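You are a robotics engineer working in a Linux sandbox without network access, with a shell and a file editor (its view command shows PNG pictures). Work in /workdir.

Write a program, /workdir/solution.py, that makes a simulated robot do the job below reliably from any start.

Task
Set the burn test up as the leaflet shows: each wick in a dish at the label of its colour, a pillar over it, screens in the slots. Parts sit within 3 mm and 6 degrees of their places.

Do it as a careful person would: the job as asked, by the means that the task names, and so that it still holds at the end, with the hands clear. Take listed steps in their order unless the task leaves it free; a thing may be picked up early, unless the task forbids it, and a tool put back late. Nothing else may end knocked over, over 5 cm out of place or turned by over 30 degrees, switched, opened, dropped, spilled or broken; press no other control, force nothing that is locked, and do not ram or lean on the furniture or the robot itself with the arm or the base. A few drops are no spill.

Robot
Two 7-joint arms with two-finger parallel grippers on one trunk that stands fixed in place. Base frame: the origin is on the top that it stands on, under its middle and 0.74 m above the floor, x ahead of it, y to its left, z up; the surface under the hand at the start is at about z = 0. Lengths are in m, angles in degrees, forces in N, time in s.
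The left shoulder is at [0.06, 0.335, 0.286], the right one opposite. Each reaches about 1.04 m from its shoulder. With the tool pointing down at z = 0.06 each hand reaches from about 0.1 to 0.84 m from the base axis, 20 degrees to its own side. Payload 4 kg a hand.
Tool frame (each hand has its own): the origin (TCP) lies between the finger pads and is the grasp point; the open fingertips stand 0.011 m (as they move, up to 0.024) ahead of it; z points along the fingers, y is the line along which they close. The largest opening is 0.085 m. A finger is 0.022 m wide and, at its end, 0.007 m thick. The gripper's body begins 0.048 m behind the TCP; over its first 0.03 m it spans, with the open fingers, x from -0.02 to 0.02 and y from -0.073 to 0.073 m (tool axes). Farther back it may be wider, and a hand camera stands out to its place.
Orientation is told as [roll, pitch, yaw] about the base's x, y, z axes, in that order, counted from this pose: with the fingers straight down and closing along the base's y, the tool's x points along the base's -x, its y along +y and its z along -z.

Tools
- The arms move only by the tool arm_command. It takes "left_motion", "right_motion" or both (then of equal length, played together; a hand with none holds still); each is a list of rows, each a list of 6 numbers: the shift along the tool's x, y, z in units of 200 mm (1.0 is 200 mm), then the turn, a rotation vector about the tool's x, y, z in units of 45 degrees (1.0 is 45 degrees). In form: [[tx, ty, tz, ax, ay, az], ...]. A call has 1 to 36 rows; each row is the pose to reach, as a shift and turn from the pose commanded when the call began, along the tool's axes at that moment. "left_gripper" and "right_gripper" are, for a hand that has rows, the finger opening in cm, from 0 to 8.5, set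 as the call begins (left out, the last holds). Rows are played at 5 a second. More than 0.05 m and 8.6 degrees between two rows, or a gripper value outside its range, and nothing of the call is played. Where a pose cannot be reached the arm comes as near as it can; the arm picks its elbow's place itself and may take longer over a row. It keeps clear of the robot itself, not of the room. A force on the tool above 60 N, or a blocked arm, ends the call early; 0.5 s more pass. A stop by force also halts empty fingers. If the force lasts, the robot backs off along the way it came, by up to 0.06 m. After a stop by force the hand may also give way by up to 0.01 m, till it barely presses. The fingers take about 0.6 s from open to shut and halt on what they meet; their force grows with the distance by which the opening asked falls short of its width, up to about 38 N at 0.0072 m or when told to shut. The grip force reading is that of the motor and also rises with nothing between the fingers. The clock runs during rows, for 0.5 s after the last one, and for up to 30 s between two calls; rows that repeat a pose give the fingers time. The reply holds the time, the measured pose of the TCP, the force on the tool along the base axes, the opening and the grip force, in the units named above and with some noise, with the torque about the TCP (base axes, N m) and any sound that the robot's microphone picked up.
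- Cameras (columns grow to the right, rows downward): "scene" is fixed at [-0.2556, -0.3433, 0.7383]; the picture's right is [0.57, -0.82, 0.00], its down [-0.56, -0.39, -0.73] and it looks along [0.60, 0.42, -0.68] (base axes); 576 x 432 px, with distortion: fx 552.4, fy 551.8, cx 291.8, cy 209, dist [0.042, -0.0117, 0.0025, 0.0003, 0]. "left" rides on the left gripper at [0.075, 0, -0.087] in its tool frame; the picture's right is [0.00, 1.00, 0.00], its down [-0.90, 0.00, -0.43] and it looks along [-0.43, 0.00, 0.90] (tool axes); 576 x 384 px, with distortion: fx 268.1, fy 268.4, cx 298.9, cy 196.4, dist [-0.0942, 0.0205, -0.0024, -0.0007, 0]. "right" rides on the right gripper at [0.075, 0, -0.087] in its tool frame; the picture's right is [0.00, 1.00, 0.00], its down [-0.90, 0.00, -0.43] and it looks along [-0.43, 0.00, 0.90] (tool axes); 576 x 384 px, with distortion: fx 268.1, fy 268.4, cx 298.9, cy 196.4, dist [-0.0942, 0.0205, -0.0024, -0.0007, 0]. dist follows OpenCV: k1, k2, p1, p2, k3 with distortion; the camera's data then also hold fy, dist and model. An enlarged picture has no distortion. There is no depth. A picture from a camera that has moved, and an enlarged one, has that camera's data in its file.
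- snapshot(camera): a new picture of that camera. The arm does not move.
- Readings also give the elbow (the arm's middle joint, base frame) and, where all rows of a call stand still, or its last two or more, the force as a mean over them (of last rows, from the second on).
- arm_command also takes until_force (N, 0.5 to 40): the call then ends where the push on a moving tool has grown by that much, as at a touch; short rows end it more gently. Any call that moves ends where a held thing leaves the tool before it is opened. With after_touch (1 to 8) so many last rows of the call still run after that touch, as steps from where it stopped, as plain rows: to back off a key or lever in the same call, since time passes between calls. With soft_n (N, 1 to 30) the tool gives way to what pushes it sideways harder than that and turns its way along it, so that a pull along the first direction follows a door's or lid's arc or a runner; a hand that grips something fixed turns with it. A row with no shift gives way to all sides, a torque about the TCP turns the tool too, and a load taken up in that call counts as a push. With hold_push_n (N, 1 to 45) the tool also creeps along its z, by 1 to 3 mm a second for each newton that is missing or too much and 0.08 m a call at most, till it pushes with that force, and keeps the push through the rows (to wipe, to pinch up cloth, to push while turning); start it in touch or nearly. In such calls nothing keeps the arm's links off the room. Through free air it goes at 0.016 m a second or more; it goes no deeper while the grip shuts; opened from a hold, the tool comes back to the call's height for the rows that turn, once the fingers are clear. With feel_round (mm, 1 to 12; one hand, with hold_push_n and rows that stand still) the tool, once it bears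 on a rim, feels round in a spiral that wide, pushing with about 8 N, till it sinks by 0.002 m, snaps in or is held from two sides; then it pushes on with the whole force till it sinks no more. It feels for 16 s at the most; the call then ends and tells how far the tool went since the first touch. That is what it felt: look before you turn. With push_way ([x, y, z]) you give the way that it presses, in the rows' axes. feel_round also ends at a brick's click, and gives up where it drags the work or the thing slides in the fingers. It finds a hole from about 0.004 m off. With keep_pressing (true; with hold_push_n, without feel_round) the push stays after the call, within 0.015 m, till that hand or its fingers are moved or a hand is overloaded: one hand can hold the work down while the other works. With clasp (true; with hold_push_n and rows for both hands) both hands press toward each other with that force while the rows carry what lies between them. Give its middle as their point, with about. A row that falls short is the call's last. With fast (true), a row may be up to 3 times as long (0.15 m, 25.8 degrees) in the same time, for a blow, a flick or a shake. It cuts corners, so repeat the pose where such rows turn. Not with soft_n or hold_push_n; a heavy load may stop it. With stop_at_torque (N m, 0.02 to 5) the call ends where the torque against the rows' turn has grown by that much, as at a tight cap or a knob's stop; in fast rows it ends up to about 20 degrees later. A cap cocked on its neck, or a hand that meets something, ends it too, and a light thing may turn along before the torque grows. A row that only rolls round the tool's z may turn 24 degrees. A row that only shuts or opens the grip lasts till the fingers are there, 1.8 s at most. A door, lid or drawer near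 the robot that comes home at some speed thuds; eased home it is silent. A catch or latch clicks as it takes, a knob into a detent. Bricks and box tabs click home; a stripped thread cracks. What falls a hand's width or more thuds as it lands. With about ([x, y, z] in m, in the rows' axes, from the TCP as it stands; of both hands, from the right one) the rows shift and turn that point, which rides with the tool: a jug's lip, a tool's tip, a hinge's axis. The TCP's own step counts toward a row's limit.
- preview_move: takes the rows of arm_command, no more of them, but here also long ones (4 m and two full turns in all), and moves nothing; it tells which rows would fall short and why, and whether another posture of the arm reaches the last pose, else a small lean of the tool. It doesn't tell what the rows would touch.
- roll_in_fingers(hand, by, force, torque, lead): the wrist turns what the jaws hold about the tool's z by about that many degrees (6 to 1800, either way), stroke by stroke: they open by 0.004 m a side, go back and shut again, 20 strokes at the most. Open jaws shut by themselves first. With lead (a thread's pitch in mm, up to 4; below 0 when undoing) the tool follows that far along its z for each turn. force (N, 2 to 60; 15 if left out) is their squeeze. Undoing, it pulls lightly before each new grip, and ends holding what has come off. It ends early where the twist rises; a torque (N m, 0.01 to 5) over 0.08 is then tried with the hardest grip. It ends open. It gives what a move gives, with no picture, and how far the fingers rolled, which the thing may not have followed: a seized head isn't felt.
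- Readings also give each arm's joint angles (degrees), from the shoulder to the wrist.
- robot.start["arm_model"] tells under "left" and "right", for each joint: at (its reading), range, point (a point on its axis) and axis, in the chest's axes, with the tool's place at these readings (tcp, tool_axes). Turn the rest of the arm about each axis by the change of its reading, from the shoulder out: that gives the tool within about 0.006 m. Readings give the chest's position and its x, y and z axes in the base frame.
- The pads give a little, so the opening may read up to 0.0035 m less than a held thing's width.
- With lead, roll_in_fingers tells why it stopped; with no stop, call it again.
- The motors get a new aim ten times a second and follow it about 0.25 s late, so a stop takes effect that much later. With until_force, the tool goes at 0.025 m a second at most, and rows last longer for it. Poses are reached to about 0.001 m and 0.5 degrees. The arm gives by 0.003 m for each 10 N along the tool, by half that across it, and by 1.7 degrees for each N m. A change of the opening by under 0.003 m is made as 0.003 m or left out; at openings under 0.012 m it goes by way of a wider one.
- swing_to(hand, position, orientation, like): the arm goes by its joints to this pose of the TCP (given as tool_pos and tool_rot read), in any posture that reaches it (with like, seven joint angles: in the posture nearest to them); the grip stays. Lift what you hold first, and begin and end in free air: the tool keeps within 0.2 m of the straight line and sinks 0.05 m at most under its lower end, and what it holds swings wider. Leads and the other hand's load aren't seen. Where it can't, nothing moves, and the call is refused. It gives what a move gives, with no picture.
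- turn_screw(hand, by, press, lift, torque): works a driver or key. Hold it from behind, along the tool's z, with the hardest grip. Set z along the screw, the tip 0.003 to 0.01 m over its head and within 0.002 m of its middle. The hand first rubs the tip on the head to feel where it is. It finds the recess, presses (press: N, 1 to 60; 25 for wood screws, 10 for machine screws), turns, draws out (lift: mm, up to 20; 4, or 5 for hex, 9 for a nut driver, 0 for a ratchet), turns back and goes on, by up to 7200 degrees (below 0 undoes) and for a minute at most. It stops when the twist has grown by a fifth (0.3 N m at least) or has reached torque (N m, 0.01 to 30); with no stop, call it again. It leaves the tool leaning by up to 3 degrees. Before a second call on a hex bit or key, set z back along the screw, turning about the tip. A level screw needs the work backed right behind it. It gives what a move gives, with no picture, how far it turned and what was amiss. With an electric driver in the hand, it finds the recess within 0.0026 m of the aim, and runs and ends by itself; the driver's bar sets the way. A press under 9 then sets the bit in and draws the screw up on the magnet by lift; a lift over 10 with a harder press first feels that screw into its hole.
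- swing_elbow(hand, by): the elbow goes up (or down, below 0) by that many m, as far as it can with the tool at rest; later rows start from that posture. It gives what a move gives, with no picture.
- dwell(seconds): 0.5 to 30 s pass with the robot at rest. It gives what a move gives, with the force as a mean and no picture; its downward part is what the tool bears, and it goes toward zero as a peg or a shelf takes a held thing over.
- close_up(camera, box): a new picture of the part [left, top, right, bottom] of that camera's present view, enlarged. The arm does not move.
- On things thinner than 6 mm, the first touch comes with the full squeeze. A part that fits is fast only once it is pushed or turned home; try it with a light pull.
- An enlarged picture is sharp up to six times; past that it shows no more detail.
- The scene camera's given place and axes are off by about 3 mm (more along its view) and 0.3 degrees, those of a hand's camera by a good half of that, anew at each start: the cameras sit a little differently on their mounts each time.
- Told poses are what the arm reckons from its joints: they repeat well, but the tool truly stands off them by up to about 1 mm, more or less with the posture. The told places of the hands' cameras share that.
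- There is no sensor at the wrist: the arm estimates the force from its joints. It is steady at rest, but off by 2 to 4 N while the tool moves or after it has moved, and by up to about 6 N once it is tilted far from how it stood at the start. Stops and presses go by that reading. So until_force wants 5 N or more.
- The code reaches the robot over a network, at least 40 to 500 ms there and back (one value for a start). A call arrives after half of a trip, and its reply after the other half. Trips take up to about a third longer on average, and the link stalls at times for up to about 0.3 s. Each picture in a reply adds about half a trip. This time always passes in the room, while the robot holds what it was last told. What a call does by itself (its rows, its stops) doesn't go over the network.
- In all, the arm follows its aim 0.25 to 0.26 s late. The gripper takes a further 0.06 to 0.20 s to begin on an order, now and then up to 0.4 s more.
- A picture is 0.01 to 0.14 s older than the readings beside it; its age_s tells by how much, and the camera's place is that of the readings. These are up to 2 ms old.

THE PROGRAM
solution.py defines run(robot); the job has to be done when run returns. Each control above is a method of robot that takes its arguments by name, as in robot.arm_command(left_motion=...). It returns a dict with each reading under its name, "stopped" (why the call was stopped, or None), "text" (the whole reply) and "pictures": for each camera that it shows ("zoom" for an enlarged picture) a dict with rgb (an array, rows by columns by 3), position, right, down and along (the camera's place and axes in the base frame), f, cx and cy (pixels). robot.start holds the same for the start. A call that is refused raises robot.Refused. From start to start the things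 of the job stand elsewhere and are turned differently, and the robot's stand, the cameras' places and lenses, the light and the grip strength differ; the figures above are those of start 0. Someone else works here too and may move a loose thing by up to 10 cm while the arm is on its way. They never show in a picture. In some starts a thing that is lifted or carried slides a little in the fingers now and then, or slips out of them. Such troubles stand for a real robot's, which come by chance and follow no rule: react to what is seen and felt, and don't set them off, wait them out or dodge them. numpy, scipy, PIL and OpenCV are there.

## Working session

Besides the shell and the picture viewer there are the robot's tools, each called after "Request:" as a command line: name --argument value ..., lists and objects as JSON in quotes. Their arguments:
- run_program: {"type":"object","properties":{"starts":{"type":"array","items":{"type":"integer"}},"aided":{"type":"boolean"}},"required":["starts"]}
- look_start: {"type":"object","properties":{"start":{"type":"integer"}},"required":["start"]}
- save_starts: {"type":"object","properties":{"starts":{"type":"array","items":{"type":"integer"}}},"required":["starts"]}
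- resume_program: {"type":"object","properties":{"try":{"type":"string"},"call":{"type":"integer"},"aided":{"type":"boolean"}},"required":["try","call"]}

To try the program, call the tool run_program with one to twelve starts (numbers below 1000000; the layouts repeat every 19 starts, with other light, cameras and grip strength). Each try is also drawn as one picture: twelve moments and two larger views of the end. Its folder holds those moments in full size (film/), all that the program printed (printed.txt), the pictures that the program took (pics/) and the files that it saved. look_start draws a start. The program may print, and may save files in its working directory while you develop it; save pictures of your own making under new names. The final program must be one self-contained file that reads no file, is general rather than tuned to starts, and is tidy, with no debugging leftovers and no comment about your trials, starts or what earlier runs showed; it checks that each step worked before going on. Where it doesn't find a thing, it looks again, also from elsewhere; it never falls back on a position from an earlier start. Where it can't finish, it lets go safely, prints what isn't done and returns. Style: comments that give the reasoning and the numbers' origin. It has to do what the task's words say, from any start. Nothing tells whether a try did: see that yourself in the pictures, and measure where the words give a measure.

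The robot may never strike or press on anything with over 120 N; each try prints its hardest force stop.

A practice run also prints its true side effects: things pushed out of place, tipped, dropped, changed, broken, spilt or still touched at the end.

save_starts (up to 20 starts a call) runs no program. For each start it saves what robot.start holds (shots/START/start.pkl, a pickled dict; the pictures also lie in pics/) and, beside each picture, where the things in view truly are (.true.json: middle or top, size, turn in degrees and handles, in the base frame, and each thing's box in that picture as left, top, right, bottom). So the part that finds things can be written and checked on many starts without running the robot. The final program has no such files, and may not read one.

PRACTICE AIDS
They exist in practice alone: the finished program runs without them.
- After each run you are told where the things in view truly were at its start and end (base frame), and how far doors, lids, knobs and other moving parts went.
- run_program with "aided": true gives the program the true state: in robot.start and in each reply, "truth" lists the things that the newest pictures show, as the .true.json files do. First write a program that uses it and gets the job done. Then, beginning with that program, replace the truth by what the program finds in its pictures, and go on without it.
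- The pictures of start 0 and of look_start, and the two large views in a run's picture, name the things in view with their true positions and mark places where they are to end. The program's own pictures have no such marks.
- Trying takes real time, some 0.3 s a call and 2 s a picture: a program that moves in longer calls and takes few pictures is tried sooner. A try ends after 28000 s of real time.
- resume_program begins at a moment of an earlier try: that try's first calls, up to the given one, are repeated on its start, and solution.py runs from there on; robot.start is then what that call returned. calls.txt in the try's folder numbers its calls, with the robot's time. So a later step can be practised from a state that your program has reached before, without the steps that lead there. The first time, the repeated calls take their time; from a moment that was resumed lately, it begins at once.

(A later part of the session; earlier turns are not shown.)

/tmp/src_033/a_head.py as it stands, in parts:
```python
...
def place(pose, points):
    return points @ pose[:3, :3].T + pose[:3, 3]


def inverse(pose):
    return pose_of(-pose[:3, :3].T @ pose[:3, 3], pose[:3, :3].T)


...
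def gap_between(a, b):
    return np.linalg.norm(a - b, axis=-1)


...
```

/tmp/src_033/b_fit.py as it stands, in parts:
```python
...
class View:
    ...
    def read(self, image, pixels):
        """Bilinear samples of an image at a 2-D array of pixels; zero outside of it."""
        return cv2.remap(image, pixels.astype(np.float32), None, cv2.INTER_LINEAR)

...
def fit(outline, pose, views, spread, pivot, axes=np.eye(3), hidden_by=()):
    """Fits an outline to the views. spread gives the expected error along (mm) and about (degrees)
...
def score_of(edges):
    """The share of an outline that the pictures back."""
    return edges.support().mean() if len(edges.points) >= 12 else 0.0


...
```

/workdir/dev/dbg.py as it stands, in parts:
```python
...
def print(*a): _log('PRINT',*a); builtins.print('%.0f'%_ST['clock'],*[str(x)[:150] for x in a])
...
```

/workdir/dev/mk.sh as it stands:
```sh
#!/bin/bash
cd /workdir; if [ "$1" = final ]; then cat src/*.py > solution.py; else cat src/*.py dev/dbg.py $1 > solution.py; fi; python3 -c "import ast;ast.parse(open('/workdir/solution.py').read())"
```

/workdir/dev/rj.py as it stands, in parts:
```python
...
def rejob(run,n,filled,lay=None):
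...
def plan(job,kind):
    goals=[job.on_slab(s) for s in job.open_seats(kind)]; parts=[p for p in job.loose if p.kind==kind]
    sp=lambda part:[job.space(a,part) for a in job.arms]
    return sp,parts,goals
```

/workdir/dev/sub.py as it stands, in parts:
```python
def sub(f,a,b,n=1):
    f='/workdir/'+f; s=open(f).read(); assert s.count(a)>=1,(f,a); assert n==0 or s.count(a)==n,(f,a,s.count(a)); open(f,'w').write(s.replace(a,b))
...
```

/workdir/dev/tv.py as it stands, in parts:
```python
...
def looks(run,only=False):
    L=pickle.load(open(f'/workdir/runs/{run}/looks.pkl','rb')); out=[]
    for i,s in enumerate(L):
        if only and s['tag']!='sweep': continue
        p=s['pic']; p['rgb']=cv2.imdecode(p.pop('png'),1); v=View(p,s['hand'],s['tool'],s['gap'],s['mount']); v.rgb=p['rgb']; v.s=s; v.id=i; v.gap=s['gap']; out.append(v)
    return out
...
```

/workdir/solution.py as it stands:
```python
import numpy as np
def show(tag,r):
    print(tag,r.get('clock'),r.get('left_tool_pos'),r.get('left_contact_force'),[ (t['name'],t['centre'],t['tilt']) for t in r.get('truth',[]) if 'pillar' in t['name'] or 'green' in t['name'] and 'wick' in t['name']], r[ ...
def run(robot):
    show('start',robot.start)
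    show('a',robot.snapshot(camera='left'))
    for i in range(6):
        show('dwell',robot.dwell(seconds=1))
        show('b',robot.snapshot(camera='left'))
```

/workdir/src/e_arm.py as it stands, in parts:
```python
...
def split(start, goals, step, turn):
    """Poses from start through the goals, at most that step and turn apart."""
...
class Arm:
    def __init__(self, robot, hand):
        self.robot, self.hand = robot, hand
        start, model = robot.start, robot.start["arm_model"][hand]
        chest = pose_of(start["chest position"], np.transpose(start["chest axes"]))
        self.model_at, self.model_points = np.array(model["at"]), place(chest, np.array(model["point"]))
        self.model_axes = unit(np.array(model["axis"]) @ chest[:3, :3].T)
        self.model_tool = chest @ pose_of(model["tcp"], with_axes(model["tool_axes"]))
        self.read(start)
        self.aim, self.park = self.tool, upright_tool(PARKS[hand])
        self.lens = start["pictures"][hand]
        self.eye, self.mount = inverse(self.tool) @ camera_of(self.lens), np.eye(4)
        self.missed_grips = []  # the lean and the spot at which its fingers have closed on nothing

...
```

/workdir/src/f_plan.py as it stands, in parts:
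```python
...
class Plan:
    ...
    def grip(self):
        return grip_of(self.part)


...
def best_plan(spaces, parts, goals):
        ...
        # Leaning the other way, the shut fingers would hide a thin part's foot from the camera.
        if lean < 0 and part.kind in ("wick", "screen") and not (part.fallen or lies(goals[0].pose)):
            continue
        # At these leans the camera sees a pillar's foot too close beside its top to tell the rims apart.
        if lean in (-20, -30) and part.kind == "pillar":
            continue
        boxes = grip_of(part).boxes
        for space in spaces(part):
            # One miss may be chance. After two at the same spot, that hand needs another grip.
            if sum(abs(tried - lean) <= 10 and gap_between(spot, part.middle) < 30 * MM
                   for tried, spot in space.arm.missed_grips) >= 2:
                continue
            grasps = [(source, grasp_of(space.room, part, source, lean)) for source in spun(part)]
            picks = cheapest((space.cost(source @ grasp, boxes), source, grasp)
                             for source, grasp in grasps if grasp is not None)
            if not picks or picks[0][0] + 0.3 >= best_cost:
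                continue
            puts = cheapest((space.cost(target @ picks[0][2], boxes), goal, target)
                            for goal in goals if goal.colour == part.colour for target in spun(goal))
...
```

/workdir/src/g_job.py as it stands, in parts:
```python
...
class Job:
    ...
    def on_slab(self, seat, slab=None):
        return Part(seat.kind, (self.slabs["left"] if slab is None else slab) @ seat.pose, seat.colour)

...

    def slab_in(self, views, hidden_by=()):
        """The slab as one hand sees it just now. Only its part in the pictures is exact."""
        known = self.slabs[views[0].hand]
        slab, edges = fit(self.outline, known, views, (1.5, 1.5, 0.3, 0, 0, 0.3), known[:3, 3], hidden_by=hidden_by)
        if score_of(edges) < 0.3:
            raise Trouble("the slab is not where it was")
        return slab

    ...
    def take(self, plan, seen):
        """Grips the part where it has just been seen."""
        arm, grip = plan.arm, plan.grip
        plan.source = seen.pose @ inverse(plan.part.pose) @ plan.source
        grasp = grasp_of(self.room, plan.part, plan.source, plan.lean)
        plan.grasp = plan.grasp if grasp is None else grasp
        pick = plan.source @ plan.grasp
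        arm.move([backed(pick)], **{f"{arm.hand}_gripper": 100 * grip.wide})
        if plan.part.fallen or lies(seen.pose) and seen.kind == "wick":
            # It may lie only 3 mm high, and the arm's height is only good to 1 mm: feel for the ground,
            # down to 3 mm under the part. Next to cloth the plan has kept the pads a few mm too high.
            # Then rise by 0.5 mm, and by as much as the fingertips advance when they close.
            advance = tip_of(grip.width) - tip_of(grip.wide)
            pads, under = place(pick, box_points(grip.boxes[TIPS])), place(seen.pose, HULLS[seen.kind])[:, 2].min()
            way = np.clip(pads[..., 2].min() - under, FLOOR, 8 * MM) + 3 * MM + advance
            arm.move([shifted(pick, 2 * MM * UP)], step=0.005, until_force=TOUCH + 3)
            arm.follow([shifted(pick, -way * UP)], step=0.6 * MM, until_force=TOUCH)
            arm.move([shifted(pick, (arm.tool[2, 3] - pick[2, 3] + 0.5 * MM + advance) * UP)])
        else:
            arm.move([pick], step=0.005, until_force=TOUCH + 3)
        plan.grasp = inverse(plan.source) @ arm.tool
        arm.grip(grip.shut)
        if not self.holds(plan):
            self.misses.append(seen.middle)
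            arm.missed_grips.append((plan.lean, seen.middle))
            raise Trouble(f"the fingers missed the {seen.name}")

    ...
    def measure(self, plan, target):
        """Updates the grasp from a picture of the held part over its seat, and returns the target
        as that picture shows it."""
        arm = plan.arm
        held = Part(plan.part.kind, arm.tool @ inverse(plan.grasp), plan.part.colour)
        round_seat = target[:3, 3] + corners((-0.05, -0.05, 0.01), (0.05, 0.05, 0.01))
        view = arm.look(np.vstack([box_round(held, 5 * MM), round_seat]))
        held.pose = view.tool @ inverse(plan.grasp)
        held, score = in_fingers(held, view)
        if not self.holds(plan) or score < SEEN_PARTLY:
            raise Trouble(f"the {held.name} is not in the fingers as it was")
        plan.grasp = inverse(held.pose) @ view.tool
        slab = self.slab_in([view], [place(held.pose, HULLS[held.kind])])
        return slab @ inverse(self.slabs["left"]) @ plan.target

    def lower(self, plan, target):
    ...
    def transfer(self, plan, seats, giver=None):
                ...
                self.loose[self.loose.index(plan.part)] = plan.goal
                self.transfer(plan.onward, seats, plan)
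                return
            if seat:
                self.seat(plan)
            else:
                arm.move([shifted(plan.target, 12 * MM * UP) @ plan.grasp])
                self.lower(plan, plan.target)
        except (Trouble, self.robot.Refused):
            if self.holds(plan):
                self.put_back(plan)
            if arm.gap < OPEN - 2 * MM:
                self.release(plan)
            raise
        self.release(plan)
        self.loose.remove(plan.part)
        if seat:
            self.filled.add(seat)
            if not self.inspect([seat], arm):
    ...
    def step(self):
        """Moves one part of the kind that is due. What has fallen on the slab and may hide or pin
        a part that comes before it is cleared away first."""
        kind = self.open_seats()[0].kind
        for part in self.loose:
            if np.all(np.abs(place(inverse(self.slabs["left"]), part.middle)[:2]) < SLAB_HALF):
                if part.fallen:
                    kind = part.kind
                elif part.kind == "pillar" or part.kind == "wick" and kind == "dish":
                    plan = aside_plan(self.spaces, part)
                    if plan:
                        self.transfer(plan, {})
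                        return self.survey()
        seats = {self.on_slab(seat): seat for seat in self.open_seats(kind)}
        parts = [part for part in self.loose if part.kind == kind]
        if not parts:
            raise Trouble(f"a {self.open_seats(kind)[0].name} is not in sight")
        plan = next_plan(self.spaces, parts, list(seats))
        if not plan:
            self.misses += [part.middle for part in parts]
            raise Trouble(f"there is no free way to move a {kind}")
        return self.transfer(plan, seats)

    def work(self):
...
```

```bash
cd /workdir; sed -n 215,296p src/b_fit.py; cat > /tmp/t6.py <<'EOF'
exec(open('/workdir/dev/rj.py').read())
import re
job=rejob('034_start126',3,[0,1,2,3,5,6,8,9,10])
V=looks('034_start126',False)
ids=[int(m) for m in re.findall(r'fit v(\d+) green wick [^\n]*HELD',open('/workdir/runs/034_start126/log.txt').read())]
seated=[place(p.pose,HULLS[p.kind]) for p in map(job.on_slab,job.filled)]
for i in ids[2:12]:
    v=V[i]; k,c,p0,p1,_,_=v.s['fits'][0]; known=job.slabs[v.hand]; o=[]
    for hid in ([],seated):
        slab,e=fit(job.outline,known,[v],(1.5,1.5,0.3,0,0,0.3),known[:3,3],hidden_by=hid+[place(p1,HULLS[k])])
        o.append('%.2f n%d %s'%(score_of(e),len(e.points),((slab-known)[:3,3]*1000).round(1)))
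    print(i,o)
EOF
python3 /tmp/t6.py; grep -ah "  slab v" runs/03[134]_*/log.txt | awk '{print $4, $5}' | sort -n | head -40 | tr '\n' ';'
```

```text
    fall = (colours[:, :-2] - colours[:, 2:]) / 2
    grey = fall.mean(axis=2)
    # Without a hue any change counts; one of colour counts more than one of shade.
    plain = np.sqrt(grey ** 2 + 2 * np.sum((fall - grey[..., None]) ** 2, axis=2))
    tinted = hues.any(axis=1)
    strength = np.where(tinted[:, None], np.einsum("msc,mc->ms", fall, hues), plain)
    before, here, after = strength[:, :-2], strength[:, 1:-1], strength[:, 2:]
    peaks = np.where((here > before) & (here >= after) & view.shows(profile[:, 2:-2], mask), np.maximum(here, 0), 0)
    # A parabola places the peak between pixels. The lens blurs light, not its logarithm, which
    # pushes the peak to the dark side by about its slope times its width squared: take that back.
    bend = np.maximum(2 * here - before - after, 1e-6)
    exact = steps[2:-2] + np.clip((0.5 * (after - before) - BLOOM * grey[:, 1:-1] * here) / bend, -1.5, 1.5)
    best = np.argsort(-peaks, axis=1)[:, :PEAKS]
    peaks, exact = np.take_along_axis(peaks, best, 1), np.take_along_axis(exact, best, 1)
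    # The told poses of the camera are good to about 0.3 mm from one view to the next.
    return Edges(points, normals, exact * pixel[:, None], peaks ** 2 / (peaks ** 2 + FAINT_EDGE ** 2),
                 np.hypot(0.8 * pixel, 0.3 * MM), tinted)


def settle(edges, slopes, prior, starts, span):
    """The step that lays the samples on their edges, in units of the expected spread.

    Each start is drawn to the nearest strong edges within a window that narrows from span down to
    the blur (so outliers drop out); the start that ends with most support wins. prior is the way
    that has been gone already, which costs its square."""
    # Neighbouring samples share their errors, so each one counts as a quarter of a measurement.
    scaled = slopes / (2 * edges.blur[:, None])
    products = (scaled[:, :, None] * scaled[:, None, :]).reshape(len(scaled), -1)
    steps, size = starts, len(prior)
    for share in (0.3, 0.2, 0.12, 0.06, 0, 0):
        misses = edges.offsets - (steps @ slopes.T)[..., None]
        pulls = edges.weights * np.exp(-0.5 * (misses / np.maximum(share * span, edges.blur)[:, None]) ** 2)
        best = pulls.argmax(axis=2)[..., None]
        miss, pull = np.take_along_axis(misses, best, 2)[..., 0], np.take_along_axis(pulls, best, 2)[..., 0]
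        normal = (pull @ products).reshape(-1, size, size) + np.eye(size)
        slope = (pull * miss / (2 * edges.blur)) @ scaled - (prior + steps)
        steps = steps + np.linalg.solve(normal, slope[..., None])[..., 0]
    return steps[np.argmax(pull.sum(axis=1) - np.sum((prior + steps) ** 2, axis=1))]


def fit(outline, pose, views, spread, pivot, axes=np.eye(3), hidden_by=()):
    """Fits an outline to the views. spread gives the expected error along (mm) and about (degrees)
    the axes through the pivot. Returns the pose and the edges that are found there."""
    spread = np.append(np.multiply(spread[:3], MM), np.radians(spread[3:]))
    basis = np.kron(np.eye(2), axes) * spread
    size = np.max(gap_between(place(pose, outline(UP)[:, :3]), pivot))
    span = 2.5 * np.hypot(spread[:3].max(), 0.7 * size * spread[3:].max())
    way = np.zeros(6)
    for share, count in ((1, 48), (0.4, 12), (0.1, 1)):
        edges = Edges.join([find_edges(outline, pose, view, share * span, hidden_by) for view in views])
        if len(edges.points) < 12:
            return pose, edges
        starts = share * RANDOM.standard_normal((count, 6)) * (np.arange(count) > 0)[:, None]
        step = settle(edges, edges.slopes(pivot) @ basis, way, starts, share * span / 2)
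        twist = basis @ step
        pose, pivot, way = twisted(pose, twist, pivot), pivot + twist[:3], way + step
    return pose, Edges.join([find_edges(outline, pose, view, 0, hidden_by) for view in views])


def score_of(edges):
    """The share of an outline that the pictures back."""
    return edges.support().mean() if len(edges.points) >= 12 else 0.0


def calibrate(views, outline, slab):
    """Corrects the mount of one hand's camera (told to about 2 mm and 0.2 degrees) from views of
    the slab at several turns of the wrist, and returns the slab's pose as that hand sees it."""
    mount, way = views[0].mount, np.zeros(9)
    spread = np.append(np.array([2, 2, 3, 5, 5]) * MM, np.radians([0.2, 0.2, 0.2, 2]))
    for span in np.array([10, 6, 3, 1, 0]) * MM:
        found, slopes = [], []
        for view in views:
            edges, camera = find_edges(outline, slab, view, span), view.camera
            by_camera = -edges.slopes(camera[:3, 3]) @ np.kron(np.eye(2), camera[:3, :3])
            by_slab = edges.slopes(slab[:3, 3])
            found.append(edges)
            slopes.append(np.hstack([by_camera[:, :3], by_slab[:, :2], by_camera[:, 3:], by_slab[:, 5:]]))
        step = settle(Edges.join(found), np.vstack(slopes) * spread, way, np.zeros((1, 9)), span)
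        way, change = way + step, step * spread
        mount[:] = mount @ pose_of(change[:3], Rotation.from_rotvec(change[5:8]).as_matrix())
        slab = twisted(slab, np.array([*change[3:5], 0, 0, 0, change[8]]), slab[:3, 3])
    return slab
204 ['0.28 n245 [ 1.7 -0.1  0.1]', '0.64 n82 [1.4 0.  0.2]']
205 ['0.20 n280 [0.3 0.1 0.5]', '0.56 n40 [0.9 0.4 0.2]']
237 ['0.29 n245 [ 1.8 -0.2  0.1]', '0.66 n83 [ 1.6 -0.1  0.1]']
238 ['0.21 n275 [ 0.4 -0.2  0.5]', '0.55 n37 [1.3 0.7 0.1]']
270 ['0.26 n245 [ 2.  -0.6  0.1]', '0.55 n86 [1.8 0.6 0.2]']
271 ['0.22 n268 [ 0.2 -0.   0.3]', '0.52 n33 [0.7 0.5 0.1]']
304 ['0.28 n241 [ 1.3 -0.1  0.1]', '0.66 n83 [1.2 0.2 0.1]']
305 ['0.22 n272 [ 0.3 -0.   0.4]', '0.52 n35 [0.7 0.3 0.1]']
337 ['0.28 n245 [ 1.7 -0.1  0.1]', '0.64 n85 [ 1.5 -0.1  0.1]']
338 ['0.22 n264 [0.1 0.  0.4]', '0.54 n34 [0.6 0.3 0.1]']
0.19 n277;0.20 n280;0.21 n268;0.21 n274;0.21 n275;0.21 n278;0.21 n279;0.22 n264;0.22 n272;0.22 n275;0.22 n277;0.24 n262;0.31 n246;0.32 n244;0.32 n245;0.32 n245;0.32 n245;0.32 n245;0.32 n246;0.33 n241;0.33 n245;0.33 n245;0.33 n245;0.34 n245;0.36 n303;0.36 n305;0.37 n292;0.37 n299;0.37 n302;0.37 n303;0.38 n300;0.39 n298;0.39 n299;0.40 n175;0.44 n189;0.44 n317;0.45 n174;0.49 n172;0.49 n189;0.51 n189;
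```

```bash
cd /workdir; cat > /tmp/e5.py <<'EOF'
exec(open('/workdir/dev/sub.py').read())
sub('src/e_arm.py',"self.missed_grips = []  # the lean and the spot at which its fingers have closed on nothing","self.failed_grips = []  # the lean and the part's spot of each move that has gone wrong")
sub('src/f_plan.py',"# One miss may be chance. After two at the same spot, that hand needs another grip.","# One failure may be chance. After two from the same spot, that hand tries another grip.")
sub('src/f_plan.py',"space.arm.missed_grips","space.arm.failed_grips")
sub('src/g_job.py',"""            arm.missed_grips.append((plan.lean, seen.middle))
""","")
sub('src/g_job.py',"""        except (Trouble, self.robot.Refused):
""","""        except (Trouble, self.robot.Refused):
            arm.failed_grips.append((plan.lean, seen.middle))
""")
sub('src/g_job.py',"""            self.misses += [part.middle for part in parts]
""","""            self.misses += [part.middle for part in parts]
            for arm in self.arms:  # with nothing else left, they are worth another try
                arm.failed_grips.clear()
""")
sub('src/g_job.py','''    def slab_in(self, views, hidden_by=()):
        """The slab as one hand sees it just now. Only its part in the pictures is exact."""
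        known = self.slabs[views[0].hand]
''','''    def slab_in(self, views, *held):
        """The slab as one hand sees it just now. Only its part in the pictures is exact."""
        known = self.slabs[views[0].hand]
        hidden_by = [place(part.pose, HULLS[part.kind]) for part in (*held, *map(self.on_slab, self.filled))]
''')
sub('src/g_job.py',"""        slab = self.slab_in([view], [place(held.pose, HULLS[held.kind])])
        return slab @ inverse(self.slabs["left"]) @ plan.target
""","""        return self.slab_in([view], held) @ inverse(self.slabs["left"]) @ plan.target
""")
EOF
python3 /tmp/e5.py; grep -n "slab_in" src/*.py dev/*.py; cat > /tmp/t7.py <<'EOF'
# effect of masking seated parts on the slab fit in normal held views
exec(open('/workdir/dev/rj.py').read())
import re
for run in ('034_start127','034_start124','034_start131','034_start115'):
    job=rejob(run,1,[]); V=looks(run,False); filled=[]; pend=None
    for l in open(f'/workdir/runs/{run}/log.txt',errors='ignore'):
        m=re.search(r'PLAN (.*?) (left|right) lean (-?\d+).*-> \[(.*?)\]',l)
        if m:
            pend=None
            if 'STATION' not in l:
                g=np.array(m[4].split(),float)/1000; pend=min(job.seats,key=lambda s:gap_between(job.on_slab(s).middle,g)); lean=m[3]; first=True
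        if 'INSPECT' in l and pend: filled.append(pend); pend=None
        m=re.search(r'fit v(\d+) .*HELD',l)
        if m and pend:
            if first: first=False; continue
            v=V[int(m[1])]; k,c,p0,p1,_,_=v.s['fits'][0]; known=job.slabs[v.hand]; o=[]; P=[]
            seated=[place(p.pose,HULLS[p.kind]) for p in map(job.on_slab,filled)]
            for hid in ([],seated):
                slab,e=fit(job.outline,known,[v],(1.5,1.5,0.3,0,0,0.3),known[:3,3],hidden_by=hid+[place(p1,HULLS[k])])
                o.append('%.2f n%d'%(score_of(e),len(e.points))); P.append(job.on_slab(pend,slab).middle)
            print(run[-3:],k,lean,o,((P[1]-P[0])*1000).round(2))
EOF
python3 /tmp/t7.py
```

```text
src/g_job.py:182:    def slab_in(self, views, *held):
src/g_job.py:230:        slab, all_there = self.slab_in(wides), True
src/g_job.py:293:        return self.slab_in([view], held) @ inverse(self.slabs["left"]) @ plan.target
127 dish 0 ['0.75 n73', '0.75 n73'] [-0. -0. -0.]
127 dish 10 ['0.77 n123', '0.77 n123'] [0. 0. 0.]
127 dish -20 ['0.78 n137', '0.77 n137'] [ 0.   -0.    0.01]
127 wick 60 ['0.76 n224', '0.84 n171'] [0.01 0.08 0.01]
127 wick 60 ['0.77 n239', '0.83 n190'] [-0.01  0.02 -0.01]
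127 wick 60 ['0.75 n221', '0.84 n168'] [-0.01  0.06 -0.02]
127 wick 50 ['0.76 n201', '0.83 n151'] [-0.    0.05 -0.02]
127 wick 20 ['0.76 n162', '0.77 n161'] [-0.01 -0.    0.  ]
127 pillar 0 ['0.71 n136', '0.72 n134'] [-0.01 -0.01  0.01]
127 pillar 0 ['0.78 n264', '0.80 n257'] [ 0.01  0.01 -0.01]
127 pillar 0 ['0.79 n173', '0.83 n163'] [0.   0.   0.02]
127 screen 0 ['0.80 n268', '0.83 n254'] [-0.   -0.    0.02]
127 screen 0 ['0.69 n275', '0.78 n220'] [ 0.07 -0.03 -0.07]
124 dish 10 ['0.77 n116', '0.75 n116'] [0. 0. 0.]
124 dish -20 ['0.88 n123', '0.88 n123'] [ 0.01 -0.02  0.01]
124 dish 30 ['0.85 n107', '0.85 n107'] [-0.  0.  0.]
124 wick 60 ['0.78 n104', '0.83 n81'] [ 0.05 -0.1  -0.03]
124 wick 40 ['0.79 n132', '0.78 n128'] [ 0.01 -0.02  0.  ]
124 wick 20 ['0.83 n252', '0.83 n248'] [-0. -0. -0.]
124 pillar 0 ['0.76 n247', '0.76 n247'] [ 0.02 -0.02  0.  ]
124 pillar 10 ['0.76 n247', '0.78 n238'] [-0.01 -0.01 -0.02]
124 pillar 10 ['0.71 n147', '0.79 n131'] [0.01 0.01 0.02]
124 screen 0 ['0.56 n305', '0.72 n211'] [0.01 0.03 0.02]
124 screen 10 ['0.60 n282', '0.68 n227'] [-0.07 -0.04  0.02]
131 dish 10 ['0.69 n77', '0.70 n77'] [ 0. -0.  0.]
131 dish -20 ['0.79 n179', '0.79 n179'] [-0. -0. -0.]
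131 dish -20 ['0.71 n105', '0.71 n105'] [ 0. -0. -0.]
131 wick 10 ['0.69 n127', '0.68 n127'] [-0. -0. -0.]
131 wick 10 ['0.71 n198', '0.71 n198'] [-0. -0. -0.]
131 wick 20 ['0.77 n162', '0.76 n159'] [-0.   -0.01 -0.01]
131 pillar 50 ['0.81 n109', '0.81 n106'] [ 0.    0.01 -0.  ]
131 pillar 0 ['0.69 n143', '0.69 n139'] [-0.    0.01 -0.  ]
131 pillar 0 ['0.79 n274', '0.82 n262'] [-0.01  0.01 -0.01]
131 screen 0 ['0.76 n268', '0.80 n252'] [-0.01  0.   -0.  ]
131 screen 0 ['0.66 n284', '0.77 n229'] [-0.06  0.03  0.03]
115 dish 0 ['0.83 n89', '0.82 n89'] [ 0. -0.  0.]
115 dish 10 ['0.77 n118', '0.76 n118'] [-0.    0.01 -0.01]
115 dish -30 ['0.63 n85', '0.63 n85'] [-0.   -0.01  0.  ]
115 wick 50 ['0.71 n270', '0.78 n205'] [ 0.02 -0.08  0.02]
115 wick 10 ['0.84 n184', '0.84 n184'] [-0.  0. -0.]
115 wick 20 ['0.86 n127', '0.86 n127'] [-0. -0.  0.]
115 pillar 60 ['0.86 n77', '0.86 n75'] [0. 0. 0.]
115 pillar 0 ['0.79 n138', '0.79 n134'] [-0.02  0.    0.  ]
115 pillar 20 ['0.82 n200', '0.82 n200'] [-0.   -0.    0.01]
115 screen 0 ['0.56 n297', '0.74 n213'] [-0.01 -0.01 -0.  ]
115 screen 0 ['0.35 n298', '0.66 n130'] [ 0.08 -0.02  0.  ]
```

```bash
cd /workdir; dev/mk.sh; cp -r src /tmp/src_036; grep -a -n "swing#30[0-9]" runs/034_start126/log.txt | head
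```

```text
286: 700.7    swing#302 l [311.5  58.8 160. ] dq 1
287: 707.0    swing#305 l [311.5  58.8 160. ] dq 3
291: 713.7    swing#308 l [330. 520. 360.] dq 6
292: 718.0    swing#309 r [ 381.3 -144.6  160. ] dq 2
```

Request:
resume_program --try "034_start126" --call 298

```text
start 126: the program ran to its end; ended at 1384 s after 310 calls; force stops 0; side effects: none; picture: runs/037_start126/film.png
truly, at the start (base frame, m): burn test slab middle [0.313, 0.108, 0.012], turned 92.0 degrees; drip dish middle [0.214, 0.344, 0.019], turned -172.0 degrees; red test wick middle [0.262, 0.485, 0.005], turned 1.0 degrees; test pillar middle [0.089, -0.098, 0.026], turned -116.0 degrees; drip dish middle [0.338, 0.322, 0.019], turned -86.0 degrees; green test wick middle [0.333, 0.407, 0.043], turned -86.0 degrees; test pillar middle [0.26, -0.19, 0.035], turned -90.0 degrees; drip dish middle [0.416, 0.355, 0.019], turned 85.0 degrees; blue test wick middle [0.399, 0.445, 0.043], turned 89.0 degrees; test pillar middle [0.318, -0.145, 0.035], turned -90.0 degrees; draught screen middle [0.384, -0.145, 0.057], turned -90.0 degrees; draught screen middle [0.449, -0.145, 0.057], turned -90.0 degrees; burn test leaflet middle [0.615, 0.184, 0.133], turned -87.0 degrees; green t-shirt middle [0.344, -0.393, 0.036], its own corners (two of the hem, then the upper outer ends) [[0.264, -0.39, 0.003], [0.34, -0.371, 0.002], [0.362, -0.493, 0.001], [0.285, -0.322, 0.003]], the middle of its top edge [0.438, -0.446, 0.002], 18% lying open; screen board middle [0.35, -0.145, 0.014], turned -90.0 degrees; dish board middle [0.336, 0.362, 0.005], turned -86.0 degrees
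truly, at the end (base frame, m): burn test slab middle [0.313, 0.108, 0.012], turned 92.0 degrees; drip dish middle [0.305, 0.107, 0.025], turned -91.0 degrees; red test wick middle [0.31, 0.009, 0.053], turned 160.0 degrees; test pillar middle [0.31, 0.009, 0.048], turned -84.0 degrees; drip dish middle [0.302, 0.208, 0.025], turned -84.0 degrees; green test wick middle [0.305, 0.107, 0.053], turned -49.0 degrees; test pillar middle [0.302, 0.209, 0.048], turned 2.0 degrees; drip dish middle [0.309, 0.008, 0.025], turned 27.0 degrees; blue test wick middle [0.302, 0.208, 0.053], turned 41.0 degrees; test pillar middle [0.306, 0.108, 0.048], turned 152.0 degrees; draught screen middle [0.307, 0.159, 0.057], turned -178.0 degrees; draught screen middle [0.311, 0.059, 0.057], turned 2.0 degrees; green t-shirt middle [0.344, -0.393, 0.036], its own corners (two of the hem, then the upper outer ends) [[0.264, -0.39, 0.003], [0.34, -0.371, 0.002], [0.362, -0.493, 0.001], [0.285, -0.322, 0.003]], the middle of its top edge [0.438, -0.446, 0.002], 18% lying open; screen board middle [0.35, -0.145, 0.014], turned -90.0 degrees; burn test leaflet middle [0.615, 0.184, 0.133], turned -87.0 degrees; dish board middle [0.336, 0.362, 0.005], turned -86.0 degrees
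truly, parts that move: green mailer right lid wing turns from 90 (shut) to 0 (open) degrees: 0 at the start, 0 to 0 on the way, 0 at the end
962 Trouble: a pillar is not in sight
1056 Trouble: the pillar is not where it was
1384 The burn test is set up.
```

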